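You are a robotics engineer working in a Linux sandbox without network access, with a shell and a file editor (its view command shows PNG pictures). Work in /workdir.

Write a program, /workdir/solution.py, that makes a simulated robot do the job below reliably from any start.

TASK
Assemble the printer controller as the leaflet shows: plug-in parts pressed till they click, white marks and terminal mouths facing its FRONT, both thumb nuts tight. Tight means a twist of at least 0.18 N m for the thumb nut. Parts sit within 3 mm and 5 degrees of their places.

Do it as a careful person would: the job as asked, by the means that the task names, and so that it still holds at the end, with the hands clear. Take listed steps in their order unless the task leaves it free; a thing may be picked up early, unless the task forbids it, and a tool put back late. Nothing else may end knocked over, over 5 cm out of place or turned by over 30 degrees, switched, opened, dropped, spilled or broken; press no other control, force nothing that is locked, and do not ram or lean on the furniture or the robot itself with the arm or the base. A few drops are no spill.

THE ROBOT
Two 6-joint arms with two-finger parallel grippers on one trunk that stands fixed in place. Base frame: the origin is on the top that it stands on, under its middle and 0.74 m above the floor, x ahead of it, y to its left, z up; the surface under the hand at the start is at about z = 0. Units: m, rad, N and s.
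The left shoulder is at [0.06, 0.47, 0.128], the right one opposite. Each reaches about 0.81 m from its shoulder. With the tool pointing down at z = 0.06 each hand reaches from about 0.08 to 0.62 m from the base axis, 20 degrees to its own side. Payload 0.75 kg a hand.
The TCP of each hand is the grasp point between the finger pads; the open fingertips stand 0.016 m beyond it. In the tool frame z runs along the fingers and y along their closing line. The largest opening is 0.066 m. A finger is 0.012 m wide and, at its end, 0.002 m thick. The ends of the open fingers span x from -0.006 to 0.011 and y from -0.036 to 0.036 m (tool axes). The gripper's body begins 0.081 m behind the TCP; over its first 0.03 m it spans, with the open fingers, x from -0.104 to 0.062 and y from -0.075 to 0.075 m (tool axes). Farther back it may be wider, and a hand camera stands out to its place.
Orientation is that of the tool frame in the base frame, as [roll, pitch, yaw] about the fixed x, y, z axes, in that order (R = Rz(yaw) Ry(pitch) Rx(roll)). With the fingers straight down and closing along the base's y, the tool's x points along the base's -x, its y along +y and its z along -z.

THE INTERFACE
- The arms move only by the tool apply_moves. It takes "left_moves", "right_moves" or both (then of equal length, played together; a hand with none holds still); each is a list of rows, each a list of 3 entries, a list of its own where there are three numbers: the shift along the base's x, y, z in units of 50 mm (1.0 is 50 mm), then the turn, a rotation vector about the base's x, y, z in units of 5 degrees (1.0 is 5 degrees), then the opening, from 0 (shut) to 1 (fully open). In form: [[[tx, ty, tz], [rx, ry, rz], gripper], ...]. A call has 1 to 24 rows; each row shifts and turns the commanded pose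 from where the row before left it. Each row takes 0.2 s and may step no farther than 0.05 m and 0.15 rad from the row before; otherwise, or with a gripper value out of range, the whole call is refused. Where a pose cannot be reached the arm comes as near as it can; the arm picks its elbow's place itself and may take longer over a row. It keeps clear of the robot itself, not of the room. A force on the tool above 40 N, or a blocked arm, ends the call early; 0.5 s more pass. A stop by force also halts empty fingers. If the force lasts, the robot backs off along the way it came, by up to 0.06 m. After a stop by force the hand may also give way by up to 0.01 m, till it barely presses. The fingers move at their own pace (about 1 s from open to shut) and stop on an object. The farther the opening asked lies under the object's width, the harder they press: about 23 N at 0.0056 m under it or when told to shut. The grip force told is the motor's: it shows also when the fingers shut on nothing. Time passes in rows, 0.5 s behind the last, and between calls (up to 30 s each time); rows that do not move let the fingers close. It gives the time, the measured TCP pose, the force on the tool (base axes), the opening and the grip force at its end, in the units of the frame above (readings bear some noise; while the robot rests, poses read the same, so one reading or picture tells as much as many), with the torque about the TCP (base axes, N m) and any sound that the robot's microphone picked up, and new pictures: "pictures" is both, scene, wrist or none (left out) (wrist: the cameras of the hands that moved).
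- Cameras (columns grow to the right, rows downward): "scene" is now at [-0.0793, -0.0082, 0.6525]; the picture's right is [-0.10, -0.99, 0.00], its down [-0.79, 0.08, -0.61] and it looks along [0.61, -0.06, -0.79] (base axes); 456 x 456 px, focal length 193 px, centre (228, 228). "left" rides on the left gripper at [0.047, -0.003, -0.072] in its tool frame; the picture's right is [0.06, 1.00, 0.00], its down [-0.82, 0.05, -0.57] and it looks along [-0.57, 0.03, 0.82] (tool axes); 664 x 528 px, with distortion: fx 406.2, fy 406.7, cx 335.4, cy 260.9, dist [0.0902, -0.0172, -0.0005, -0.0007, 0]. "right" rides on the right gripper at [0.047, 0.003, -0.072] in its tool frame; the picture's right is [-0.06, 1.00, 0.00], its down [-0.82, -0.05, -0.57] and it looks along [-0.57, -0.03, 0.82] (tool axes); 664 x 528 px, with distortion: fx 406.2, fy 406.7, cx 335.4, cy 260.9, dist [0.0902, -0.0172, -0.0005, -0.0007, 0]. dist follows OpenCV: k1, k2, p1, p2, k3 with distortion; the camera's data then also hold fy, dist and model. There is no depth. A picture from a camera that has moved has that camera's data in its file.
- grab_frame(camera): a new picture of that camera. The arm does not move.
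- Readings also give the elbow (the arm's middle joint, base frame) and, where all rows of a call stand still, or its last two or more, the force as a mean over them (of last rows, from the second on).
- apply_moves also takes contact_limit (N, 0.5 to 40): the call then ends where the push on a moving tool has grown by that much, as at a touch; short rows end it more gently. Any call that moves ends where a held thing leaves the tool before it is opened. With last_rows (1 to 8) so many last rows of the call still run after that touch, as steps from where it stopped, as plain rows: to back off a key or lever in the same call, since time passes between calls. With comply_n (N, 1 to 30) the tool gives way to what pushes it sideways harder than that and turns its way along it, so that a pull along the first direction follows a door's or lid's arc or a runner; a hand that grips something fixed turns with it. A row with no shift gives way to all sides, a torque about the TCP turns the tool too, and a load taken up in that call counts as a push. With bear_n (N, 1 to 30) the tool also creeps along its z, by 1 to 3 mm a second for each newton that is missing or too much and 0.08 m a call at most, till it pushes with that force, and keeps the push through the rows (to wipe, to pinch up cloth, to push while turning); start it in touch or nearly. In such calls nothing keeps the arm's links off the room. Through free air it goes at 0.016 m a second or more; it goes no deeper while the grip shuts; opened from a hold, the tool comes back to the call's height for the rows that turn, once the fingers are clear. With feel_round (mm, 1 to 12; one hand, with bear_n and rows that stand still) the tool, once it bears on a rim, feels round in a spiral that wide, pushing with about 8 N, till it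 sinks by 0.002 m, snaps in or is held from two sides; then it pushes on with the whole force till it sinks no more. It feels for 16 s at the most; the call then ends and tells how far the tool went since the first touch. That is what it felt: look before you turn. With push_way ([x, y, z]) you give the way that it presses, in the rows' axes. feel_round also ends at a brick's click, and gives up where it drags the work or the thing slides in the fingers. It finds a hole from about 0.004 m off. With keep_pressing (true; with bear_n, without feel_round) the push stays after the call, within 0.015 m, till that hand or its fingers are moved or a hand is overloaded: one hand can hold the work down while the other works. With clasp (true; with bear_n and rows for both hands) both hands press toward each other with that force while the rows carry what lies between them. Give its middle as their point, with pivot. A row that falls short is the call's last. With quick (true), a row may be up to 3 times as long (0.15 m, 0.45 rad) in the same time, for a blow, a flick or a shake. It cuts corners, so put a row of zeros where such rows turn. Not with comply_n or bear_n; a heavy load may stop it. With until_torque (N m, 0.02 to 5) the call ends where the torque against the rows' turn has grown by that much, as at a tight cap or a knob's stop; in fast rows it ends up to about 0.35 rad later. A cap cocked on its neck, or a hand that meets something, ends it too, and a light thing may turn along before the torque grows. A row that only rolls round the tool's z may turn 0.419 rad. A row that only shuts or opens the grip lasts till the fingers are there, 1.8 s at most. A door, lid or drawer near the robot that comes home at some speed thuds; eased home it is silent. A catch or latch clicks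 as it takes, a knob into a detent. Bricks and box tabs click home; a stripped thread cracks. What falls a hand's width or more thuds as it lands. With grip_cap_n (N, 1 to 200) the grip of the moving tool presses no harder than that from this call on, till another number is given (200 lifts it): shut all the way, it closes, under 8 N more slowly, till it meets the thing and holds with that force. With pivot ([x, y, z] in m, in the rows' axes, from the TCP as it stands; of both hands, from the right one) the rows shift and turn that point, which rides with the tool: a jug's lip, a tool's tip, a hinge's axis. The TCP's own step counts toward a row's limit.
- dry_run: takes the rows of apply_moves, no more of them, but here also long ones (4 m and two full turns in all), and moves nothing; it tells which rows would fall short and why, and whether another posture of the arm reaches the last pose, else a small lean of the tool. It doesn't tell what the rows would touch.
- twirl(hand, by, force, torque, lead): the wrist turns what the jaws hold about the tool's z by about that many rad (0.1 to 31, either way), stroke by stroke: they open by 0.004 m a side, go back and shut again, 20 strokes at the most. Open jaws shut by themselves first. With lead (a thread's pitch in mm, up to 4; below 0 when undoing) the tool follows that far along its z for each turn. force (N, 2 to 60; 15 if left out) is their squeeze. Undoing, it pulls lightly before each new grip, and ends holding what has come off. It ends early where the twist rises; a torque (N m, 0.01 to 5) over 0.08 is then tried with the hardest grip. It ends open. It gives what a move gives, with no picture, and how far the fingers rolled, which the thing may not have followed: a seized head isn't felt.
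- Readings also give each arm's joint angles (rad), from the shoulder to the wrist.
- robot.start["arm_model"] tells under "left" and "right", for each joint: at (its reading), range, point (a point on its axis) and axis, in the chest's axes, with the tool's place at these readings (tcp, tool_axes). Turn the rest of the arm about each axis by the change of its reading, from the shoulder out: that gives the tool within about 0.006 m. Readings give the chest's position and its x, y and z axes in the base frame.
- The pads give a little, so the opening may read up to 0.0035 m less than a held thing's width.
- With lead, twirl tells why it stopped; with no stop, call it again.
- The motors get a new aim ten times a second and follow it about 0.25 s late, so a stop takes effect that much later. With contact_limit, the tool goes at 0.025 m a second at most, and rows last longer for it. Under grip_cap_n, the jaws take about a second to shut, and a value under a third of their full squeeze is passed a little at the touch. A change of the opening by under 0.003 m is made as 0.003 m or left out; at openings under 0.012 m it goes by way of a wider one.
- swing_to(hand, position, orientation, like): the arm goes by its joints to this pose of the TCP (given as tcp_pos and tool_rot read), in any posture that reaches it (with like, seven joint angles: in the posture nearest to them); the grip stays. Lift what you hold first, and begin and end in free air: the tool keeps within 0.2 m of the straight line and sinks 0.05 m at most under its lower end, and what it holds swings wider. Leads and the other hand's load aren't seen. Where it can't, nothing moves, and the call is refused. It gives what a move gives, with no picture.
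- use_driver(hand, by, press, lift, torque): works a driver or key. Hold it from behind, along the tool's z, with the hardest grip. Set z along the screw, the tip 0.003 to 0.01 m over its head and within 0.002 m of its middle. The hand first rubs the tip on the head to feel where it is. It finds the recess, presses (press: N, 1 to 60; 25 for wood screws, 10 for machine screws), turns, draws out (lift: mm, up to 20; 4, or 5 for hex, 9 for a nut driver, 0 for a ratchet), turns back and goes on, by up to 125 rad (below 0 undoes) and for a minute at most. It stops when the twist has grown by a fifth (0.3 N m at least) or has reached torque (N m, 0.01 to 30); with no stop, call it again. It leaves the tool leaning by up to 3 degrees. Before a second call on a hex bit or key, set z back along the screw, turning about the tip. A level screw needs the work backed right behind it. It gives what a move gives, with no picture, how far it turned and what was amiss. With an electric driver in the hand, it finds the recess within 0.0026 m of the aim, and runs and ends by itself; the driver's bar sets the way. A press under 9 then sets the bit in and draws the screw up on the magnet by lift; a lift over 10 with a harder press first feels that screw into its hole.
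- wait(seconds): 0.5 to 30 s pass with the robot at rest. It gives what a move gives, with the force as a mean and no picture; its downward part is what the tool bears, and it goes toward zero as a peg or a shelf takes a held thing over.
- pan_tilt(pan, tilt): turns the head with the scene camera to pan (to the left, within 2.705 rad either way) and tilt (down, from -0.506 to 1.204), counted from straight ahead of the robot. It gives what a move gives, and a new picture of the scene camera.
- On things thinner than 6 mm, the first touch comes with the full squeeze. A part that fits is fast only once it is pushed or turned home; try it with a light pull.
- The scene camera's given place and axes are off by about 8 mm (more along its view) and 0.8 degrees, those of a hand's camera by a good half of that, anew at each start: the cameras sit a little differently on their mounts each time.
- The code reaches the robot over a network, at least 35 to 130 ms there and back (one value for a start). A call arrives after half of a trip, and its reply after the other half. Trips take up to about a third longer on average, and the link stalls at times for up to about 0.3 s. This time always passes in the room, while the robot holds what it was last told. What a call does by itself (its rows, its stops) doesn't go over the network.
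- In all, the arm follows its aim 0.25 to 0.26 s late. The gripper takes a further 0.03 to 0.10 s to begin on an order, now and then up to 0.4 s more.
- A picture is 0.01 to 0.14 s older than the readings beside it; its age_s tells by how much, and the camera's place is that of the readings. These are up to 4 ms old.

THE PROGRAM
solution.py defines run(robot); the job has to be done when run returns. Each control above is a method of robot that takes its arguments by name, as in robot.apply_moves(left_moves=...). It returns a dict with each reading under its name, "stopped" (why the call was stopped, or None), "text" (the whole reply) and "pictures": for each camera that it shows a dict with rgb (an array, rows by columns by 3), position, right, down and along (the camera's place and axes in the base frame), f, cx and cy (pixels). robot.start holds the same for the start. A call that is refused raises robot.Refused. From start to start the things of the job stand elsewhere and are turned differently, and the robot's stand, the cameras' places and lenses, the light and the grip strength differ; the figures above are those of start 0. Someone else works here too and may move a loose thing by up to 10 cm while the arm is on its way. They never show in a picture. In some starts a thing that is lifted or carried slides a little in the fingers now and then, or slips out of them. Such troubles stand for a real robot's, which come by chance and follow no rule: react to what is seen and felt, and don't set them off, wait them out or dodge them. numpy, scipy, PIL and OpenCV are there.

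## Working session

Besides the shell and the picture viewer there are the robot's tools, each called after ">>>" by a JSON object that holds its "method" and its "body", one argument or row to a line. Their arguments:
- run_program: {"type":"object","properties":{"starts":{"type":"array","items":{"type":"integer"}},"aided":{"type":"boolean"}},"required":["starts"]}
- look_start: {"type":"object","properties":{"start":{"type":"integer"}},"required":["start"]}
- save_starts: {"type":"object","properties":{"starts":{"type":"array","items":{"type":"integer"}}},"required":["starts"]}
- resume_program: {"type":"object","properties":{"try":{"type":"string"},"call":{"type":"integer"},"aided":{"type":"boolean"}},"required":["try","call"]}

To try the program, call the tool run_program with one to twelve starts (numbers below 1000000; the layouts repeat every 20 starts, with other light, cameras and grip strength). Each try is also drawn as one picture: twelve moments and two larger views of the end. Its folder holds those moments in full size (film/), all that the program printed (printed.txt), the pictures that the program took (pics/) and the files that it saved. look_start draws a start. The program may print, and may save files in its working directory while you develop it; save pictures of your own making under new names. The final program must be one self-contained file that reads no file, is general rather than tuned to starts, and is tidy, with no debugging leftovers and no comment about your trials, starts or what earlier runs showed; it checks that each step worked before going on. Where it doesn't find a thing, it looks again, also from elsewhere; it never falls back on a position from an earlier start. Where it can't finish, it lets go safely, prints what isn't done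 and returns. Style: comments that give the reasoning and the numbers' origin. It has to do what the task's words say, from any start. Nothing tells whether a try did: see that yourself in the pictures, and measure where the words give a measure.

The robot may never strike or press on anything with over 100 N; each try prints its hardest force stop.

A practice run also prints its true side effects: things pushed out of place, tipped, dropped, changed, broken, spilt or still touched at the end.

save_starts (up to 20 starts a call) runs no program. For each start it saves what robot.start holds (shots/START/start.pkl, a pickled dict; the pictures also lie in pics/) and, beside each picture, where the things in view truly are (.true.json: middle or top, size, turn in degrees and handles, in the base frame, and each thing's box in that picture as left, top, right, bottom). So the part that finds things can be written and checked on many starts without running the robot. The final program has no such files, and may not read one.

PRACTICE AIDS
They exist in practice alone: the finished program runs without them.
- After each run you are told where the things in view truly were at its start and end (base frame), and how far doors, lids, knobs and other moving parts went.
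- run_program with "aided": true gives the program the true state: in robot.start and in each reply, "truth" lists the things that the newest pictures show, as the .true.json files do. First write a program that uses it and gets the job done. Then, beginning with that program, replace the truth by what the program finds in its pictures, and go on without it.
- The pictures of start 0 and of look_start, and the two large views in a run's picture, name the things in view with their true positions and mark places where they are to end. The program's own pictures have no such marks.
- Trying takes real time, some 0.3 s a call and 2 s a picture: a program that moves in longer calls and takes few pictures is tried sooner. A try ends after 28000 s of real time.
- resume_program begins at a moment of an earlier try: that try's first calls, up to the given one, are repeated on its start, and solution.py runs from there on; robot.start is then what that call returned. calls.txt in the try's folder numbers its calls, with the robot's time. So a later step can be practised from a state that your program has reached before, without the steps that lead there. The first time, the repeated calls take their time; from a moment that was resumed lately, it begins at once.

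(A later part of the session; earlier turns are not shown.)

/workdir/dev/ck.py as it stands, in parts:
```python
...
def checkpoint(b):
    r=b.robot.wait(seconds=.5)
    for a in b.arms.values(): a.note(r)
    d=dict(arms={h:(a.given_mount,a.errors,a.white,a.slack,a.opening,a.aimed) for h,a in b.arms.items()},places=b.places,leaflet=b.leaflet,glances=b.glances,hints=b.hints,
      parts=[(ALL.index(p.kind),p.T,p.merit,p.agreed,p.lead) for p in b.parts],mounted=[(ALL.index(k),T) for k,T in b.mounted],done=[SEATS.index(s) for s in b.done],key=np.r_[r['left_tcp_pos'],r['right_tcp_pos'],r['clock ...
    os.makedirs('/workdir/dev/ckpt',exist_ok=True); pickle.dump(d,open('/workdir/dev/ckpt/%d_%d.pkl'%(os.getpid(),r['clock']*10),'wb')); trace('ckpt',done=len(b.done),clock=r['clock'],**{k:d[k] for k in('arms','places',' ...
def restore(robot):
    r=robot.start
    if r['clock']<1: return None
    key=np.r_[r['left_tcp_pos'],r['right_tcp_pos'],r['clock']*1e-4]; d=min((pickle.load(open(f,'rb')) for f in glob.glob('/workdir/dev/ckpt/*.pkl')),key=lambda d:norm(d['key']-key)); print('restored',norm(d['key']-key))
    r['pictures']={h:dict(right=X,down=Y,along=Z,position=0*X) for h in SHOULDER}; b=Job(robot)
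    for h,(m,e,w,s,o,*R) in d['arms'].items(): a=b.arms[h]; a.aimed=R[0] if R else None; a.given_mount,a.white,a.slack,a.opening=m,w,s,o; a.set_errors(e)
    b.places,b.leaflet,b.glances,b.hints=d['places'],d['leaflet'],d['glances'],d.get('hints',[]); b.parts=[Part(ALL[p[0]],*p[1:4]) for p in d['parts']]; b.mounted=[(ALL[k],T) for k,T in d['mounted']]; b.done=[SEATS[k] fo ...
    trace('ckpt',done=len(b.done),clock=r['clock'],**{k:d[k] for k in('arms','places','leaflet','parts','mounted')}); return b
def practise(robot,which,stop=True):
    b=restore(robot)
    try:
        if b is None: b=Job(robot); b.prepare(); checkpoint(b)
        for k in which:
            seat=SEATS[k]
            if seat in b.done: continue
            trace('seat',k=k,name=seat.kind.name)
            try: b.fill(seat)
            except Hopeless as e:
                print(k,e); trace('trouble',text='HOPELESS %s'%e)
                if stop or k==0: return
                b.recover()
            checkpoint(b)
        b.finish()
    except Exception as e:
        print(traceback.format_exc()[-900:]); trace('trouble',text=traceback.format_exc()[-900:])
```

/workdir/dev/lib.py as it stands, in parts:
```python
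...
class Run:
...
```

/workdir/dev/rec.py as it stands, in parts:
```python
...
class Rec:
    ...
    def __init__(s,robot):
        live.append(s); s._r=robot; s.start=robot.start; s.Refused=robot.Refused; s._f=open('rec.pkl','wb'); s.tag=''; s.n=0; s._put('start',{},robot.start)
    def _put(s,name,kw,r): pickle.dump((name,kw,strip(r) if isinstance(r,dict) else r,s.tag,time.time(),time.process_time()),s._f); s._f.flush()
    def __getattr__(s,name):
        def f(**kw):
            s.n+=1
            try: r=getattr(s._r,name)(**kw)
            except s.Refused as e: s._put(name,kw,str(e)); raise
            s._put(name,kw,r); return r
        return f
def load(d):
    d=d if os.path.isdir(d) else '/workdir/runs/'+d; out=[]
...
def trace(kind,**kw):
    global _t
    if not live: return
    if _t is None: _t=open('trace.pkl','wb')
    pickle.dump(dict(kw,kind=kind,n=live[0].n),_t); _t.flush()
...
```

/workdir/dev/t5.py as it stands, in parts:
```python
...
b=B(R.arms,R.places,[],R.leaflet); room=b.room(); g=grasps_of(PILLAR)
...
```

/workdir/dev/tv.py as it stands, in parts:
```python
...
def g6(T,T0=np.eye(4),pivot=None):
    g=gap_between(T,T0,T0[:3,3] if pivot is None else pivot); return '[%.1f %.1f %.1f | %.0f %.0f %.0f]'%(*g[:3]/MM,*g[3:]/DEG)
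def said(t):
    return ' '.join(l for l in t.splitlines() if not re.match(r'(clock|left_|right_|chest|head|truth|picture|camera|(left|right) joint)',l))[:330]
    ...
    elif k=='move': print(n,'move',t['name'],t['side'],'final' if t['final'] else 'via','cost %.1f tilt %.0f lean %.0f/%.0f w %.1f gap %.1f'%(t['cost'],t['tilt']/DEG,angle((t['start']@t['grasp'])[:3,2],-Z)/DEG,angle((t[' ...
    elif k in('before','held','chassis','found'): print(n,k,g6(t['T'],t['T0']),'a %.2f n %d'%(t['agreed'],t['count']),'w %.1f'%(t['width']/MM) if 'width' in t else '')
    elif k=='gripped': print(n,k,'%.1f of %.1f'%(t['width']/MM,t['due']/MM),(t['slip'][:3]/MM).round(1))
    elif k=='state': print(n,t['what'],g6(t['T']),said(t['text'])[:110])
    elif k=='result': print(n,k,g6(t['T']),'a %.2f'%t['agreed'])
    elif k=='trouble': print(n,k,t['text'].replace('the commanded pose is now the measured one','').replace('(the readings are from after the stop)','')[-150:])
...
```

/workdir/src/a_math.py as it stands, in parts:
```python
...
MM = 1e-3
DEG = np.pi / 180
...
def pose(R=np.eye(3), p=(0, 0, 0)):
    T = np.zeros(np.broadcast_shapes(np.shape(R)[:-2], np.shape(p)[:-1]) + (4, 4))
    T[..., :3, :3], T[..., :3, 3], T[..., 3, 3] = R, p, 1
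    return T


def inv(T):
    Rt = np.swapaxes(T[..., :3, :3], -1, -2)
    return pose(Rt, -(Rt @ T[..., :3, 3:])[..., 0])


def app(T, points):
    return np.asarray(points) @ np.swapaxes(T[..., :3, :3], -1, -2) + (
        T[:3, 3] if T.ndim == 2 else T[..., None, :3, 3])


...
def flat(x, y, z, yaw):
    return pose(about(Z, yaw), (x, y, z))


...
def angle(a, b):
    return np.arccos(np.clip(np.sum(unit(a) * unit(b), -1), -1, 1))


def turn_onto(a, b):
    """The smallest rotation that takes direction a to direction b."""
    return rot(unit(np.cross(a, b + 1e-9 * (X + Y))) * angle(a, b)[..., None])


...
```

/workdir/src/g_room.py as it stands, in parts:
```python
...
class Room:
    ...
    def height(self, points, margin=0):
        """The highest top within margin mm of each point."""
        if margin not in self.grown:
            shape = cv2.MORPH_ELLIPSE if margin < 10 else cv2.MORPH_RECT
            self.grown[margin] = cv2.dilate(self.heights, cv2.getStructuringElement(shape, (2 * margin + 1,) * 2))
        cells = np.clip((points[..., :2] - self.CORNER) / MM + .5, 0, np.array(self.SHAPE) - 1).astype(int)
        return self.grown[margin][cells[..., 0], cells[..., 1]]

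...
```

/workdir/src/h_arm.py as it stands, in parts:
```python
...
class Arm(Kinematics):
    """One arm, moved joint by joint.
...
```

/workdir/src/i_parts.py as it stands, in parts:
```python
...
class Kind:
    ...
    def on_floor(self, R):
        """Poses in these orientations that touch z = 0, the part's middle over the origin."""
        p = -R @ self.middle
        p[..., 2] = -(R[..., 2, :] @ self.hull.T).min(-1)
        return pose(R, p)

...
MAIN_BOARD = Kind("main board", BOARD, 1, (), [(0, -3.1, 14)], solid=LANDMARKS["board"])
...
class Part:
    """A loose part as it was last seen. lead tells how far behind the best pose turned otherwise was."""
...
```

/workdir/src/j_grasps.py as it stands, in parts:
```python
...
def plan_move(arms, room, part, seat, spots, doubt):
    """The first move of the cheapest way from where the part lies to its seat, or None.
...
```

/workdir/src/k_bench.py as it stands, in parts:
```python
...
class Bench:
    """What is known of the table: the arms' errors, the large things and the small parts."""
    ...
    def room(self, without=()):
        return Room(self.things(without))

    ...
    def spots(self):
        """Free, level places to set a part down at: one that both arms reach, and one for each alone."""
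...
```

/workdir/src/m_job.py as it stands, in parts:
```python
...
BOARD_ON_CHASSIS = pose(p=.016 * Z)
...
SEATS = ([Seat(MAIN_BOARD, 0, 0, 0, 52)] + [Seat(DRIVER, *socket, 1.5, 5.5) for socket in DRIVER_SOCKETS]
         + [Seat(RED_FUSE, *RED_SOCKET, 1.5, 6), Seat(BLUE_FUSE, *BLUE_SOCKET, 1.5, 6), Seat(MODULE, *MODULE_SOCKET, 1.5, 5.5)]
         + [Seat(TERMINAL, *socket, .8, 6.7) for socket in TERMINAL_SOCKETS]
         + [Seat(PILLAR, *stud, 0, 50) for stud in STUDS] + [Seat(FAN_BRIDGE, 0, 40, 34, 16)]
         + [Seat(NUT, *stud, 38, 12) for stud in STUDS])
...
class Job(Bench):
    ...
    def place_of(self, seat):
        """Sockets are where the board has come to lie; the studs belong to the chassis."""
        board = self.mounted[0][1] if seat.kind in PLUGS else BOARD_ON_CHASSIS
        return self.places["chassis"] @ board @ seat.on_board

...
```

```bash
cd /workdir/dev; python - <<'E'
s=open('ck.py').read()
s=s.replace("places=b.places,leaflet=b.leaflet,glances","racks=b.racks,places=b.places,leaflet=b.leaflet,glances")
s=s.replace("b.places,b.leaflet,b.glances,b.hints=d['places']","b.racks=d.get('racks',dict(d['places'])); b.places,b.leaflet,b.glances,b.hints=d['places']")
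s=s.replace("def practise(robot,which,stop=True):\n    b=restore(robot)","class Cap(BaseException): pass\ndef practise(robot,which,stop=True,cap=4500):\n    b=restore(robot); robot.cap=(robot.start['clock']+cap,Cap)")
s=s.replace("    except Exception as e:\n","    except Cap: print('capped'); trace('trouble',text='CAPPED')\n    except Exception as e:\n")
open('ck.py','w').write(s)
s=open('rec.py').read()
s=s.replace("s.tag=''; s.n=0;","s.tag=''; s.n=0; s.cap=None;")
s=s.replace("            s._put(name,kw,r); return r","            s._put(name,kw,r)\n            if s.cap and r.get('clock',0)>s.cap[0]: raise s.cap[1]()\n            return r")
open('rec.py','w').write(s)
s=open('tv.py').read()
s=s.replace("'w %.1f'%(t['width']/MM) if 'width' in t else '')","'w %.1f near %.2f'%(t['width']/MM,t.get('near',0)) if 'width' in t else '')")
s=s.replace("print(n,k,g6(t['T']),'a %.2f'%t['agreed'])","print(n,k,g6(t['T']),'a %.2f col %.0f'%(t['agreed'],t.get('colour',0)))\n    elif k=='twist': print(n,k,'%.2f q %.2f lag %.3f w %.1f'%(t['twist'],t['q'],t['lag'],t['width']/MM),(t['off']/MM).round(1))\n    elif k=='stroke': print(n,k,'%.1f'%t['turned'],(t['axis']/MM).round(1),t['grips'],(t['misses']/MM).round(1))\n    elif k=='balked': print(n,k,t['q'].round(2),t['goal'].round(2),said(t['text'])[:150])")
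open('tv.py','w').write(s)
E
cat t5.py t6.py t9b.py; cat ../src/c_models.py; sed -n 1,110p ../src/i_parts.py
```

```text
from lib import *
class B(Job):
    def __init__(s,arms,places,parts,leaflet): s.arms,s.places,s.parts,s.leaflet,s.mounted,s.absent=arms,places,parts,leaflet,[],None
R=Run('025_start10')
P=[(n,T) for t in R.of('stock') if 1983<t['n']<2100 for n,T,*_ in t['parts'] if n=='pillar']; T=P[0][1]
b=B(R.arms,R.places,[],R.leaflet); room=b.room(); g=grasps_of(PILLAR)
tools=((T@PILLAR.turns)[:,None]@g.tools).reshape(-1,4,4); w=np.tile(g.widths,len(PILLAR.turns))
k=tools[:,2,2]<-.55; tools,w=tools[k],w[k]; print(len(tools))
rc=np.min([reach_cost(a,tools) for a in R.arms.values()],0); print('reach',np.isfinite(rc).sum(), [np.isfinite(reach_cost(a,tools)).sum() for a in R.arms.values()])
palm=app(tools,PALM_SKIN); fp=room.clear(palm,8,6); print('palm',fp.sum(),(fp&np.isfinite(rc)).sum())
hc=hand_cost(room,tools,w+2*GAPS[1]); print('hand',np.isfinite(hc).sum(),np.isfinite(hc+rc).sum())
k=np.isfinite(hc+rc); print(np.sort((hc+rc)[k])[:5])
print(plan_move(list(R.arms.values()),room,Part(PILLAR,T),b.place_of(SEATS[14]),b.spots(),0))
print([t['text'] for t in R.of('trouble') if t['n']>1983][:4]); print(app(T,PILLAR.middle), R.leaflet[:3,3])
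for rest,tip in PILLAR.rests: print(rest[:3,2],tip/DEG)
for rest,tip in NUT.rests: print(rest[:3,2],tip/DEG)
from lib import *
class B(Job):
    def __init__(s,arms,places,parts,leaflet): s.arms,s.places,s.parts,s.leaflet,s.mounted,s.absent=arms,places,parts,leaflet,[],None
def chain_of(b,part,seat,show=True):
    out=[]; arms=list(b.arms.values())
    for _ in range(6):
        m=plan_move(arms,b.room([part]),part,b.place_of(seat),b.spots(),0)
        if m is None: out.append('NONE'); break
        out.append('%.1f%s w%.0f %d>%d%s'%(m.cost,m.arm.side[0],m.width/MM,angle((m.start@m.grasp)[:3,2],-Z)/DEG,angle((m.end@m.grasp)[:3,2],-Z)/DEG,'!' if m.final else ' t%d'%(angle(m.end[:3,2],Z)/DEG)))
        if m.final: break
        T=m.end; rest=min((r for r,_ in part.kind.rests),key=lambda r:angle(T[2,:3],(r@part.kind.turns)[:,2,:3]).min()); k=angle(T[2,:3],(rest@part.kind.turns)[:,2,:3]).argmin()
        R=turn_onto(T[:3,:3]@(rest@part.kind.turns[k])[2,:3],Z)@T[:3,:3]; mid=app(T,part.kind.middle); part=Part(part.kind,pose(p=[*mid[:2],b.room([part]).height(mid)])@part.kind.on_floor(R))
    return ' | '.join(out)
def bench(run,upto):
    R=Run(run); b=B(R.arms,{k:R.places[k] for k in('kit','chassis')},[],R.leaflet); b.mounted=[(MAIN_BOARD,BOARD_ON_CHASSIS)]
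    for s in SEATS[1:upto]: b.mounted.append((s.kind,inv(b.places['chassis'])@b.place_of(s)))
    return R,b
if __name__=='__main__':
  for k in (14,17):
    R,b=bench('025_start10',k); seat=SEATS[k]; kind=seat.kind
    for rest,tip in kind.rests[1:]:
        for yaw in (0,60,120,200):
            t=time.time(); print(kind.name,rest[:3,2].round(),yaw,chain_of(b,Part(kind,flat(.3,-.25,.009,yaw*DEG)@rest),seat),'%.0fs'%(time.time()-t))
from lib import *
class B(Job):
    def __init__(s): s.parts,s.hints,s.absent=[],[],None
for d in sorted(glob.glob('/workdir/runs/025*')):
    if 'start4' in d: continue
    R=Run(d); name=None
    for j,t in enumerate(R.tr):
        if t['kind']=='ckpt': ck=t
        if t['kind']=='seat': seat=SEATS[t['k']]
        if t['kind']=='chassis' : ch=t
        if t['kind']=='result' and 'fuse' in seat.kind.name:
            kind=seat.kind; shots=R.last(t['n'],2); b=B(); b.arms,b.places,b.leaflet=R.arms,dict(ck['places']),R.leaflet; b.mounted=[((KINDS+[MAIN_BOARD,FAN_BRIDGE])[k],T) for k,T in ck['mounted']]
            b.places['chassis']=flat(*ch['T'][:2,3],KIT_TOP,yaw_of(ch['T'])); place=ch['T']@inv(b.places['chassis'])@b.place_of(seat)
            tt=[u for r in R.L[t['n']-2:t['n']+1] for u in r.get('truth',[]) if 'fuse' in u['name'] and norm(np.array(u['centre'][:2])-place[:2,3])<.022]
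            leans=pose(rot(grid([-.25,-.12,0,.12,.25],[-.25,-.12,0,.12,.25],[0]))); foot=place[:3,3]+.005*Z
            fits=[Fit(kind.solid,shots,shifted(place,l*Z)@pose(p=.004*Z)@T@pose(p=-.004*Z),(5,3,2),(.001,.001,.002,.1,.1,.03),foot) for l in (CATCH*.7,) for T in leans]
            ev=[Evidence(sh,[(KIT[1:] if p is KIT else p,T) for p,T in b.things()]) for sh in shots]
            Ts=np.array([f.T for f in fits]); col=np.mean([e.merit(kind,Ts[:,:3,:3],app(Ts,kind.middle[None])[:,0]) for e in ev],0)
            out=''
            for sc in (np.array([f.merit for f in fits]),np.array([f.agreed for f in fits])+col/150):
                k=sc.argmax(); f=fits[k]; D=inv(place)@f.T; out+=' | t%.0f %s a%.2f c%.0f'%(angle(D[:3,2],Z)/DEG,((app(D,kind.middle)-kind.middle)/MM).round().astype(int),f.agreed,col[k])
            print(d[-2:],t['n'],kind.name[0],'true t%d foot %.0f'%(tt[-1]['tilt'],tt[-1]['foot_top_z'][0]/MM-26.5) if tt else 'none',out,[int(angle(sh.T[:3,3]-foot,Z)/DEG) for sh in shots])


# ----------------------------------------------------------------- models
# The sizes (mm) are those of the parts' outlines as the cameras see them; rounded
# edges make some up to 0.5 mm smaller than the parts. Frames: x to the right and
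# y to the back as seen from the FRONT, z up.
HALF_TURN = pose(about(Z, np.pi))
KIT_TOP = 9 * MM
POCKETS = ([(155 + 46 * k, 30, 23, 25) for k in range(5)] + [(175, -35, 22, 28)]
           + [(x, -35, 9, 21) for x in (250, 305)] + [(165 + 50 * k, -100, 20, 14) for k in range(4)])
KIT = ([block(0, 0, 740, 300, -9, 0, GREY), block(-5, -137.5, 110, 15, 0, .05, WHITE)]
       + [wall for x, y, wide, deep in POCKETS for wall in walls(x, y, wide + .3, deep + .3, 2.3, 0, 9, DARK)]
       + [rod(x, 100, 5, 0, 9, HIDDEN, sides=6) for x in (160, 210, 265, 325)]
       # The rails on which the main board and the fan bridge lie.
       + [block(x, y, 6.5, deep, 0, 10, HIDDEN) for x, y, deep in
          ((-186, -62.5, 101), (-316, -62.5, 101), (-196, 85, 41), (-306, 85, 41))])
LEAFLET = moved([block(0, 0, 426, 2, 0, 305, WHITE)], pose(about(X, -29 * DEG)))

STUDS = [(-84, 40), (84, 40)]
DRIVER_SOCKETS = [(x, 42) for x in (-54, -27, 0, 27, 54)]
TERMINAL_SOCKETS = [(x, -44) for x in (-54, -18, 18, 54)]
MODULE_SOCKET, RED_SOCKET, BLUE_SOCKET = (-66, -2), (46, -2), (74, -2)

CHASSIS = ([block(0, 0, 216, 148, 0, 6, DARK)] + walls(0, 0, 200, 132.3, 3.3, 6, 16.5, DARK)
           + [block(0, y, 186, 7.2, 6, 13, DARK) for y in (-54.6, 0, 54.6)]
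           + [rod(*stud, 13.1, 6, 13, BRASS, sides=6) for stud in STUDS]
           + [rod(*stud, 5.6, 13, 65, GREY) for stud in STUDS])


def mark(x, y, wide, deep, z):
    return block(x, y, wide, deep, z, z + .05, WHITE)


def fins(y, count, pitch, thick, deep, z0, z1, z2, material):
    """A heat sink: its base reaches from z0 to z1, its fins up to z2."""
    return [block(0, y, (count - 1) * pitch + thick, deep, z0, z1, material)] + [
        block((k - (count - 1) / 2) * pitch, y, thick, deep, z1, z2, material) for k in range(count)]


# The main board's origin lies in its top face.
BOARD = ([block(0, 0, 192, 124, -2, 0, GREEN), block(-35, -3, 14.4, 14.4, 0, .6, DARK)]
         + [wall for socket in DRIVER_SOCKETS for wall in walls(*socket, 22, 23.8, 2, 0, 7, DARK)]
         + [mark(x, 28.3, 14.4, 3.6, 0) for x, _ in DRIVER_SOCKETS]
         + walls(*MODULE_SOCKET, 20.8, 26.8, 2, 0, 7, DARK) + [mark(-66, -17, 14.4, 3.6, 0)]
         + walls(*RED_SOCKET, 8.2, 20, 1.8, 0, 7.5, RED) + walls(*BLUE_SOCKET, 8.2, 20, 1.8, 0, 7.5, BLUE)
         + [wall for socket in TERMINAL_SOCKETS for wall in walls(*socket, 19.2, 13.1, 1.8, 0, 7.5, GREEN)]
         + [rod(*stud, 7.3, 0, .05, GREY) for stud in STUDS] + [rod(x, -44, 7, 0, 9, DARK) for x in (-84, 84)]
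         + fins(-3.1, 9, 4.3, 1.8, 17.8, 0, 4.6, 22, GREY))
BRIDGE = ([block(0, 0, 192, 44, 0, 4, RED), block(0, 0, 40, 40, 4, 16, DARK), rod(0, 0, 13.5, 4, 16.05, GREY)]
          + [rod(x, 0, 7.5, 0, 4.05, GREY) for x, _ in STUDS])
LANDMARKS = {"kit": Solid(KIT, 2.5), "chassis": Solid(CHASSIS, 2.5), "board": Solid(BOARD, 2), "bridge": Solid(BRIDGE, 1.5)}

# The small parts have their origin in the middle of their lower end.
DRIVER_SHAPE = ([block(0, 0, 17, 19, 0, 6, DARK), block(0, 0, 21.1, 24.9, 6, 7.7, PURPLE), mark(0, -10.3, 14.3, 4, 7.7)]
                + fins(1.4, 5, 3.18, 1.45, 14.7, 7.7, 11, 20.3, BLUE))
MODULE_SHAPE = [block(0, 0, 16, 22, 0, 6, DARK), block(0, 0, 22, 28.9, 6, 7.7, BLUE), mark(0, -12.4, 14.2, 4, 7.7),
                block(0, 1.85, 17.5, 19.8, 7.7, 17.2, GREY)]
TERMINAL_SHAPE = ([block(0, 0, 17.55, 12.7, 6.75, 21.2, GREEN), block(0, 0, 13.75, 7.6, 0, 6.75, GREEN)]
                  + [block(x, -6.35, 5, .1, 10.8, 16.4, DARK) for x in (-4.2, 4.2)]
                  + [rod(x, 0, 5.05, 20, 21.75, GREY) for x in (-4.2, 4.2)])
PILLAR_SHAPE = [rod(0, 0, 14, 0, 34, WHITE), rod(0, 0, 6.6, -.05, 34.05, GREY)]
NUT_SHAPE = [rod(0, 0, 25.4, 5, 15, DARK), rod(0, 0, 14, 0, 5, DARK), rod(0, 0, 9.1, -.05, 15.05, BRASS),
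             rod(0, 0, 6.2, -.1, 15.1, GREY)]


def fuse_shape(colour):
    return [block(0, 0, 5.4, 18.55, 6.35, 18.55, colour), block(0, 0, 2.3, 5.2, 2.35, 6.35, colour)] + [
        block(0, y, 1, 4.85, 0, 6.35, GREY) for y in (-5, 5)]


def finger_section(z, width):
    """A finger's cross-section at the tool's z: it widens from its tip toward the slide."""
    back = 16 - z
    return outline(-1.6 - .366 * back, 8.5 + .172 * back,
                   width / 2 + .1 * back, width / 2 + 1.5 + .52 * back, z)


def fingers(width):
    """Both fingers in the tool frame at this opening (mm). Only their ends have clear edges."""
    a = np.arange(16) * np.pi / 8
    ring = np.c_[15.5 + 9.5 * np.cos(a), np.full(16, width / 2), -43 - 9.5 * np.sin(a)]
    one = [loft(finger_section(-24, width), finger_section(16, width), DARK),
           loft(finger_section(-62, width), finger_section(-24, width), HIDDEN),
           loft(ring + [0, 5, 0], ring + [0, 60, 0], HIDDEN, True),
           block(-2, width / 2 + 38, 50, 60, -64, -46, HIDDEN)]
    return one + [(lo[::-1] * [1, -1, 1], hi[::-1] * [1, -1, 1], m, s) for lo, hi, m, s in one]


# ------------------------------------------------------------ small parts

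def directions(count):
    """Directions spread evenly over the sphere."""
    z, a = 1 - (2 * np.arange(count) + 1) / count, np.arange(count) * np.pi * (3 - 5 ** .5)
    return np.c_[np.sqrt(1 - z * z) * np.cos(a), np.sqrt(1 - z * z) * np.sin(a), z]


class Kind:
    """A kind of small part. alike are the turns that leave it as it was."""
    SIDES, SPOTS = directions(160), 80

    def __init__(self, name, pieces, count, colours, grips, alike=(np.eye(4),), round_=False, solid=None):
        self.name, self.pieces, self.count, self.colours = name, pieces, count, colours
        self.grips, self.alike, self.round = np.array(grips) * MM, np.array(alike), round_
        self.solid = solid or Solid(pieces, .7)
        self.middle, self.hull = self.solid.middle, self.solid.corners
        self.skin = skin(pieces, 3 if self.solid.radius < .05 else 10)
        spins = pose(about(Z, np.arange(0, 360, 15 if round_ else 360) * DEG))
        self.turns = (self.alike[:, None] @ spins).reshape(-1, 4, 4)

    def looks(self):
        """For each side it may be seen from: spots that show, their materials and the area (mm2) of each."""
        steps = np.arange(-self.solid.radius, self.solid.radius, MM)
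        rays, out = np.c_[grid(steps, steps) / .25, np.ones(len(steps) ** 2)], []
        for side in self.SIDES:
            M = pose(turn_onto(side, -Z), .25 * Z) @ pose(p=-self.middle)
            depth, face = self.solid.cast(M, rays)
            hit = np.flatnonzero(face >= 0)
            few = hit[np.linspace(0, len(hit) - 1, self.SPOTS).astype(int)]
            out.append((app(inv(M), rays[few] * depth[few, None]) - self.middle,
                        self.solid.materials[face[few]], len(hit) / self.SPOTS))
        spots, materials, area = map(np.array, zip(*out))
        return np.float32(spots), materials, area

    def attitudes(self):
        """Orientations to start a search from, some 20 degrees apart; the likeliest come exactly."""
        ups = np.vstack([np.eye(3), -np.eye(3), directions(90)])
        if self.round:
            return turn_onto(Z, np.vstack([ups, about(Z, np.arange(18) * 20 * DEG) @ X]))
        return (about(Z, np.arange(18) * 20 * DEG)[:, None] @ turn_onto(ups, Z)).reshape(-1, 3, 3)

    def on_floor(self, R):
        """Poses in these orientations that touch z = 0, the part's middle over the origin."""
        p = -R @ self.middle
        p[..., 2] = -(R[..., 2, :] @ self.hull.T).min(-1)
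        return pose(R, p)

    def rests(self):
        """The ways to stand on a flat floor, each with the tilt (rad) that the part falls back from."""
        rests = []
        for down in np.vstack([-np.eye(3), np.eye(3), ConvexHull(self.hull).equations[:, :3]]):
            rest = self.on_floor(turn_onto(down, -Z))
            corners, middle = app(rest, self.hull) / MM, app(rest, self.middle) / MM
            foot = cv2.convexHull(np.float32(corners[corners[:, 2] < .2, :2]))
            tipping = np.arctan2(cv2.pointPolygonTest(foot, (0, 0), True), middle[2])
            known = any(angle(rest[2, :3], (other @ self.turns)[:, 2, :3]).min() < 10 * DEG for other, _ in rests)
            if tipping > 9 * DEG and not known and (self.round or abs(down[:2]).min() < .01):
                rests.append((rest, tipping))
        return rests

    def releases(self, rest, tipping):
        """Poses to let the part go in so that it comes to this rest, each with its tilt."""
        tilts = [(axis, sign * tilt * DEG) for axis in (X, Y) for sign in (-1, 1) for tilt in (14, 28) if (tilt + 10) * DEG < tipping]
        return [(self.on_floor(about(axis, tilt) @ rest[:3, :3]), abs(tilt)) for axis, tilt in [(X, 0)] + tilts]

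    def apart(self, A, B):
        """The angle between two poses, as far as it makes a difference."""
        same = B @ self.alike
        if self.round:
            return angle(A[:3, 2], same[:, :3, 2]).min()
        return norm(rotvec(same[:, :3, :3] @ A[:3, :3].T)).min()


DRIVER = Kind("motor driver", DRIVER_SHAPE, 5, (BLUE, PURPLE), [(0, 1.4, 15), (0, 0, 7)])
MODULE = Kind("network module", MODULE_SHAPE, 1, (BLUE,), [(0, 1.8, 13), (0, 0, 7)])
BLUE_FUSE = Kind("blue fuse", fuse_shape(BLUE), 1, (BLUE,), [(0, 0, 13)], (np.eye(4), HALF_TURN))
RED_FUSE = Kind("red fuse", fuse_shape(RED), 1, (RED,), [(0, 0, 13)], (np.eye(4), HALF_TURN))
TERMINAL = Kind("terminal block", TERMINAL_SHAPE, 4, (GREEN,), [(0, 0, 15)])
PILLAR = Kind("pillar", PILLAR_SHAPE, 2, (WHITE,), [(0, 0, 26), (0, 0, 17)], (np.eye(4), pose(about(X, np.pi), .034 * Z)), True)
NUT = Kind("thumb nut", NUT_SHAPE, 2, (DARK,), [(0, 0, 10)], round_=True)
MAIN_BOARD = Kind("main board", BOARD, 1, (), [(0, -3.1, 14)], solid=LANDMARKS["board"])
FAN_BRIDGE = Kind("fan bridge", BRIDGE, 1, (), [(0, 0, 10)], (np.eye(4), HALF_TURN), solid=LANDMARKS["bridge"])
FUSES = [BLUE_FUSE, RED_FUSE]
PLUGS = [DRIVER, MODULE, TERMINAL] + FUSES
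KINDS = [DRIVER, MODULE] + FUSES + [TERMINAL, PILLAR, NUT]
HIGHEST_FLOOR = .066    # that a part can fall on: the mounted bridge


class Part:
    """A loose part as it was last seen. lead tells how far behind the best pose turned otherwise was."""

    def __init__(self, kind, T, merit=0., agreed=0., resting=False):
        self.kind, self.T, self.merit, self.agreed, self.resting, self.lead = kind, T, merit, agreed, resting, 1.

    @property
    def middle(self):
        return app(self.T, self.kind.middle)

    @property
    def worth(self):
        """Its merit as a share of what a flawless match would have."""
        _, materials, area = self.kind.looks
        return self.merit / np.mean(Evidence.FOR[materials].sum(1) * area)
```

```bash
cd /workdir/dev; cat > t6.py <<'E'
from lib import *
class B(Job):
    def __init__(s,arms,places,parts,leaflet):
        s.arms,s.places,s.parts,s.leaflet,s.mounted,s.absent,s.hints=arms,places,parts,leaflet,[],None,[]
def as_arms(R):
    out={}
    for h,k in R.arms.items():
        a=Arm.__new__(Arm); a.__dict__.update(k.__dict__); a.barred=np.full((1,5),9.); a.load=np.zeros((0,3)); a.opening=a.width=.066; a.q=Bench.PARKED[h]; out[h]=a
    return out
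def chain_of(b,part,seat,show=True):
    out=[]; arms=list(b.arms.values())
    for _ in range(6):
        m=plan_move(arms,b.room([part]),part,b.place_of(seat),b.spots(),0)
        if m is None: out.append('NONE'); break
        out.append('%.1f%s w%.0f %d>%d%s'%(m.cost,m.arm.side[0],m.width/MM,angle((m.start@m.grasp)[:3,2],-Z)/DEG,angle((m.end@m.grasp)[:3,2],-Z)/DEG,'!' if m.final else ' t%d'%(angle(m.end[:3,2],Z)/DEG)))
        if m.final: break
        T=m.end; rest=min((r for r,_ in part.kind.rests),key=lambda r:angle(T[2,:3],(r@part.kind.turns)[:,2,:3]).min()); k=angle(T[2,:3],(rest@part.kind.turns)[:,2,:3]).argmin()
        R=turn_onto(T[:3,:3]@(rest@part.kind.turns[k])[2,:3],Z)@T[:3,:3]; mid=app(T,part.kind.middle); part=Part(part.kind,pose(p=[*mid[:2],b.room([part]).height(mid)])@part.kind.on_floor(R))
    return ' | '.join(out)
def bench(run,upto):
    R=Run(run); b=B(as_arms(R),{k:R.places[k] for k in('kit','chassis')},[],R.leaflet); b.mounted=[(MAIN_BOARD,BOARD_ON_CHASSIS)]
    for s in SEATS[1:upto]: b.mounted.append((s.kind,inv(b.places['chassis'])@b.place_of(s)))
    return R,b
if __name__=='__main__':
  for k in map(int,sys.argv[1:]):
    R,b=bench('025_start10',k); seat=SEATS[k]; kind=seat.kind
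    for rest,tip in kind.rests:
        for yaw in (0,120):
            t=time.time(); print(kind.name,rest[:3,2].round(1),yaw,chain_of(b,Part(kind,flat(.3,-.25,.009,yaw*DEG)@rest),seat),'%.0fs'%(time.time()-t),flush=True)
E
(timeout 500 python t6.py 14 17 > /tmp/a.txt 2>&1 &  timeout 500 python t6.py 7 10 > /tmp/b.txt 2>&1; wait); cat /tmp/a.txt /tmp/b.txt; sed -n 110,320p ../src/i_parts.py
```

```text
pillar [ 0. -0.  1.] 0 0.0r w14 0>0! 4s
pillar [ 0. -0.  1.] 120 0.0r w14 0>0! 4s
pillar [ 1.  -0.2  0. ] 0 3.7r w14 37>52! 3s
pillar [ 1.  -0.2  0. ] 120 3.9r w14 45>45! 3s
thumb nut [ 0. -0.  1.] 0 0.3r w26 0>0! 1s
thumb nut [ 0. -0.  1.] 120 0.3r w26 0>0! 1s
thumb nut [ 0.  0. -1.] 0 20.7r w26 0>0 t180 | 20.7l w26 0>0 t180 | 20.7l w26 0>0 t180 | 20.7l w26 0>0 t180 | 20.7l w26 0>0 t180 | 20.7l w26 0>0 t180 10s
thumb nut [ 0.  0. -1.] 120 20.7r w26 0>0 t180 | 20.7l w26 0>0 t180 | 20.7l w26 0>0 t180 | 20.7l w26 0>0 t180 | 20.7l w26 0>0 t180 | 20.7l w26 0>0 t180 11s
thumb nut [-1.  -0.2 -0. ] 0 3.8r w26 30>31 t27 | 0.3r w26 0>0! 3s
thumb nut [-1.  -0.2 -0. ] 120 4.0r w26 34>31 t27 | 0.3r w26 0>0! 3s
blue fuse [-1.  0.  0.] 0 6.0r w19 37>52! 2s
blue fuse [-1.  0.  0.] 120 9.9r w19 0>0 t89 | 6.0r w19 37>52! 2s
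blue fuse [ 0. -1.  0.] 0 4.6r w5 52>37! 1s
blue fuse [ 0. -1.  0.] 120 6.4r w5 0>0 t89 | 4.0r w5 52>37! 2s
blue fuse [ 0.  0. -1.] 0 NONE 1s
blue fuse [ 0.  0. -1.] 120 9.8r w19 30>32 t117 | 6.0r w19 37>52! 3s
terminal block [-1.  0.  0.] 0 4.3r w13 52>37! 1s
terminal block [-1.  0.  0.] 120 6.3r w22 0>0 t89 | 4.0r w13 52>37! 3s
terminal block [ 0. -1.  0.] 0 8.3r w22 37>38 t89 | 4.1r w13 37>52 t0 | 0.0r w13 0>0! 4s
terminal block [ 0. -1.  0.] 120 4.9r w18 37>52 t0 | 0.0r w13 0>0! 2s
terminal block [ 0. -0.  1.] 0 0.0r w13 0>0! 0s
terminal block [ 0. -0.  1.] 120 0.0r w13 0>0! 0s
terminal block [1. 0. 0.] 0 4.7r w13 52>37 t0 | 0.0r w13 0>0! 2s
terminal block [1. 0. 0.] 120 4.9r w13 44>45 t0 | 0.0r w13 0>0! 2s
terminal block [0. 1. 0.] 0 6.3r w22 0>0 t89 | 4.2r w18 52>37! 3s
terminal block [0. 1. 0.] 120 5.5r w18 37>52 t0 | 0.0r w13 0>0! 2s
terminal block [ 0.  0. -1.] 0 7.9r w18 37>38 t103 | 4.2r w18 52>37! 3s
terminal block [ 0.  0. -1.] 120 9.0r w13 22>53 t103 | 4.1r w13 45>44 t0 | 0.0r w13 0>0! 3s

    @property
    def convincing(self):
        """Weak colours will do where the edges fit very well: the module shows only a thin blue rim."""
        return self.worth > .2 and self.agreed > .48 or self.worth > .07 and self.agreed > .65

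    @property
    def tilt(self):
        return angle((self.T @ self.kind.alike)[:, :3, 2], Z).min()


class Evidence:
    """For each pixel of a picture (at half size), what it says for or against each material being there."""
    # Grey and dark are also the colours of the kit board and its shadows, so they prove less.
    FOR = np.float32([0, 1, 1, 1, 1, .5, .6, .8, .15, 0])
    AGAINST = np.float32([0, .7, .7, .7, .7, .3, .7, .5, .7, 0])

    def __init__(self, shot, things):
        self.shot, self.eye = shot, shot.T[:3, 3]
        small = cv2.resize(shot.rgb, None, fx=.5, fy=.5, interpolation=cv2.INTER_AREA)
        fits = likeness(small / shot.white)
        fits[..., WHITE] = self.paleness(small)
        self.greenness = np.float16(small @ [-.5, 1, -.5])
        self.gain = np.float16(fits * self.FOR - (1 - fits) * self.AGAINST) * shot.free[::2, ::2, None]
        unexplained = self.gain.copy()
        for pieces, T in things:
            if pieces is BOARD or pieces is BRIDGE:     # their plates hide what was listed before them
                plate = cv2.erode(shot.cover(pieces[:1], inv(shot.T) @ T, 0), np.ones((9, 9)))[::2, ::2] > 0
                self.gain[plate] = unexplained[plate]
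            self.explain(pieces, T)

    def paleness(self, small):
        """White plastic in the shade is no brighter than the kit board, but a trace less blue."""
        light, tint = tint_of(cv2.medianBlur(small, 3) / self.shot.white)
        warmth = np.float32(tint @ [16, -22])       # 0 for the kit board, 1 for white, 5 for the table
        bare = (norm(tint) < .03) & (light > .5)

        def behind(values, usual):
            levels = np.uint8(np.clip(np.where(bare, values - usual, 0) * 100 + 128, 0, 255))[::2, ::2].copy()
            return cv2.resize((cv2.medianBlur(levels, 25) - 128.) / 100, values.shape[::-1]) + usual

        usual_warmth, usual_light = (np.median(warmth[bare]), np.median(light[bare])) if bare.mean() > .1 else (0, 1)
        sign = ramp(warmth - behind(warmth, usual_warmth), .2, .55) + ramp(light / behind(light, usual_light), 1.1, 1.3)
        return np.minimum(sign, 1) * ramp(light, .4, .6) * ramp(norm(tint - [.022, -.03]), .06, .035)

    def explain(self, pieces, T):
        """Pixels that a known thing accounts for speak for nothing else of its colours."""
        M = inv(self.shot.T) @ T
        if pieces is BOARD:
            # A terminal block that has fallen on the board is of a far stronger green.
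            plate, pieces = self.shot.cover(pieces[:1], M)[::2, ::2] > 0, pieces[1:]
            if plate.any():
                keep = ramp(self.greenness[plate] / max(np.median(self.greenness[plate]), 10), 1.4, 1.8)
                self.gain[plate, GREEN] = np.minimum(self.gain[plate, GREEN], keep)
                self.gain[plate, DARK] = np.minimum(self.gain[plate, DARK], .6 - self.greenness[plate] / 20)
        colours = {piece[2] for piece in pieces}
        groups = [(pieces[pieces is BRIDGE:], range(HIDDEN) if pieces is LEAFLET else (DARK, WHITE, GREY, BRASS))] + [
            ([piece for piece in pieces if piece[2] in alike], alike)
            for alike in ((BLUE, PURPLE), (GREEN,), (RED,)) if colours.intersection(alike)]
        for group, materials in groups:
            covered = self.shot.cover(group, M, 8 if pieces is LEAFLET else 3)[::2, ::2] > 0
            for material in materials:
                self.gain[covered, material] = np.minimum(self.gain[covered, material], 0)

    def merit(self, kind, R, middles):
        """The evidence (mm2) for a part in each of these orientations and places."""
        spots, materials, area = kind.looks
        side = (np.einsum("ni,nij->nj", self.eye - middles, R) @ kind.SIDES.T).argmax(1)
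        back = inv(self.shot.T)
        P = spots[side] @ np.float32(back[:3, :3] @ R).swapaxes(1, 2) + np.float32(app(back, middles))[:, None]
        u, v = (np.clip(P[..., k] / P[..., 2] * np.float32(self.shot.f[k] / 2) + np.float32(self.shot.c[k] / 2 + .25),
                        0, self.gain.shape[1 - k] - 1).astype(np.int32) for k in (0, 1))
        return self.gain[v, u, materials[side]].sum(1, dtype=np.float32) * area[side]

    def sees(self, point, radius=.012):
        """The share of a ball round this point that shows."""
        P = app(inv(self.shot.T), point) + radius * np.array([[0, 0, 0], X, -X, Y, -Y])
        return self.shot.shows(P).mean()


def best_evidence(evidence, point):
    """The nearest pictures that show this point, if possible from different sides."""
    shown = [(e.sees(point) ** 2 / norm(e.eye - point), e) for e in evidence]
    shown, chosen = [[worth, e] for worth, e in shown if worth > 1.2], []
    while shown and len(chosen) < (6 if len(evidence) <= 6 else 4):
        shown.sort(key=lambda entry: entry[0])
        chosen.append(shown.pop()[1])
        for entry in shown:
            entry[0] *= .6 + .4 * ramp(angle(entry[1].eye - point, chosen[-1].eye - point), 0, .4)
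    return chosen


def sites(evidence, points, materials, radius=.007):
    """How strongly the pictures agree on a patch of these materials round each point."""
    total, seen, least = np.zeros(len(points)), np.zeros(len(points)), np.ones(len(points))
    for e in evidence:
        P = app(inv(e.shot.T), points)
        shown = np.flatnonzero(e.shot.shows(P) & (P[:, 2] < .4))
        if len(shown):
            size = int(radius * e.shot.f[0] / np.median(P[shown, 2])) | 1
            patch = np.float32(np.maximum(e.gain[..., materials].max(-1), 0)) / e.FOR[materials[0]]
            u, v = (e.shot.project(P[shown]) / 2).astype(int).T
            strength = cv2.blur(patch, (size, size))[v, u]
            total[shown] += strength
            seen[shown] += 1
            least[shown] = np.minimum(least[shown], strength)
    return (total + least * (seen > 0)) / (seen + 2)


def search(kind, evidence, point, floor):
    """The pose of a part of this kind near the point that the pictures support best.

    Many poses are scored by their colours, the best are improved by random steps,
    and the edges are fitted last. This is done once with the part resting on one
    of its faces, as most do, and once with it tilted at will.
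    """
    rng = np.random.default_rng(0)

    def lowest(R):
        return (R[:, 2] @ (kind.hull - kind.middle).T).min(1)

    def merit(R, middles):
        # A part neither sinks into the floor nor hovers above what stands round it.
        above = (middles[:, 2] + lowest(R) - floor[0]) / MM
        wrong = np.maximum(-1 - above, 0) + np.maximum(above - (floor[1] - floor[0]) / MM - 1, 0)
        return np.mean([e.merit(kind, R, middles) for e in evidence], 0) - 15 * wrong

    def climb(R, middles, axes):
        middles[:, 2] = np.clip(middles[:, 2], floor[0] - lowest(R), floor[1] - lowest(R))
        scores = merit(R, middles)
        for k, keep in enumerate((90, 60, 40, 24, 16, 12)):
            best = np.argsort(-scores)[:keep]
            size = np.r_[0, np.ones(600 // keep)][:, None] * .75 ** k
            steps = rng.normal(size=(2, keep, len(size), 3)) * size
            R = (rot(steps[0] * axes * 9 * DEG) @ R[best, None]).reshape(-1, 3, 3)
            middles = (middles[best, None] + steps[1] * 2.5 * MM).reshape(-1, 3)
            scores = merit(R, middles)
            best = scores.reshape(keep, -1).argmax(1) + np.arange(keep) * len(size)
            R, middles, scores = R[best], middles[best], scores[best]
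        poses = []
        for k in np.argsort(-scores)[:np.sum(scores >= scores.max() - .4 * abs(scores.max()))]:
            T = pose(R[k], middles[k] - R[k] @ kind.middle)
            if all(kind.apart(T, other) > 15 * DEG for other in poses):
                poses.append(T)
        return poses[:3]

    def fitted(T, resting):
        tilt = .01 if resting else .2
        fit = Fit(kind.solid, [e.shot for e in evidence], T, (5, 4, 3, 2), (.002, .002, .002, tilt, tilt, .2))
        colours = merit(fit.T[None, :3, :3], app(fit.T, kind.middle)[None])[0]
        # With two more ways to adapt, a tilted pose has to be clearly the better one.
        return Part(kind, fit.T, max(colours, 0) * (.4 + fit.agreed) * (1 if resting else .92), fit.agreed, resting)

    R = np.array([about(Z, yaw * DEG) @ rest[:3, :3] for rest, _ in kind.rests for yaw in range(0, 360, 15)])
    around = point * [1, 1, 0] + grid(*[np.arange(-.014, .015, .0035)] * 2, [0])
    level = climb(np.repeat(R, len(around), 0), np.tile(around, (len(R), 1)), Z)
    starts = np.repeat([point, app(level[0], kind.middle)], 1 + 1000 // len(kind.attitudes), 0)
    middles = np.repeat(starts, len(kind.attitudes), 0)
    tilted = climb(np.tile(kind.attitudes, (len(starts), 1, 1)), middles + rng.normal(0, .002, middles.shape), 1)
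    found = [fitted(T, True) for T in level] + [fitted(T, False) for T in tilted]
    best = max(found, key=lambda part: part.merit)
    # Little tells a part's front from its back, and a round part's ends from each other.
    twin = about(X if kind.round else Z, np.pi)
    found.append(fitted(best.T @ pose(twin, kind.middle - twin @ kind.middle), best.resting))
    best = max(found, key=lambda part: part.merit)
    rivals = [part.merit for part in found if kind.apart(part.T, best.T) > 40 * DEG]
    best.lead = 1 - max(rivals, default=0) / max(best.merit, 1)
    return best


def floor_under(room, point):
    """The lowest and the highest that a part near this point can rest on."""
    near = room.height(point + grid(*[np.arange(-.018, .019, .002)] * 2, [0]))
    return near.min(), min(near.max(), near.min() + .035)


def find_parts(evidence, room, points):
    """The parts near these points, and the places that look like one but fit none.

    room holds what they may rest on. The colours are gone through from the plainest
    to the faintest. Each part found explains its pixels, lest they be taken for another.
    """
    found, hints = [], []
    points = points[room.height(points) < HIGHEST_FLOOR]
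    ground = np.min([room.height(points + step) for step in grid([-.004, 0, .004], [-.004, 0, .004], [0])], 0)
    points = np.vstack([points + (ground + z)[:, None] * Z for z in (.005, .012, .019)])
    for colour in (GREEN, RED, BLUE, DARK, WHITE):
        kinds = [kind for kind in KINDS if kind.colours[0] == colour]
        materials = sorted({m for kind in kinds for m in kind.colours})
        strength, failed = sites(evidence, points, materials), 0
        while strength.max(initial=0) > .1 and failed < 5:
            point = points[strength.argmax()]
            near = norm((points - point)[:, :2]) < .012
            point = np.average(points[near], 0, strength[near] ** 4)
            strength[near], chosen = 0, best_evidence(evidence, point)
            options = [search(kind, chosen, point, floor_under(room, point)) for kind in kinds if chosen]
            part = max(options, key=lambda part: part.merit, default=None)
            if not part or not part.convincing or any(norm(part.middle - other.middle) < .009 for other in found):
                failed += 1
                hints.append((colour, point))
                trace("rejected", point=point, part=part and (part.kind.name, part.worth, part.agreed))  #dev
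                continue
            found.append(part)
            for e in evidence:
                e.explain(part.kind.pieces, part.T)
            near = (norm(points - part.middle) < .05) & (strength > 0)
            strength[near] = sites(evidence, points[near], materials)
    return found, hints
```

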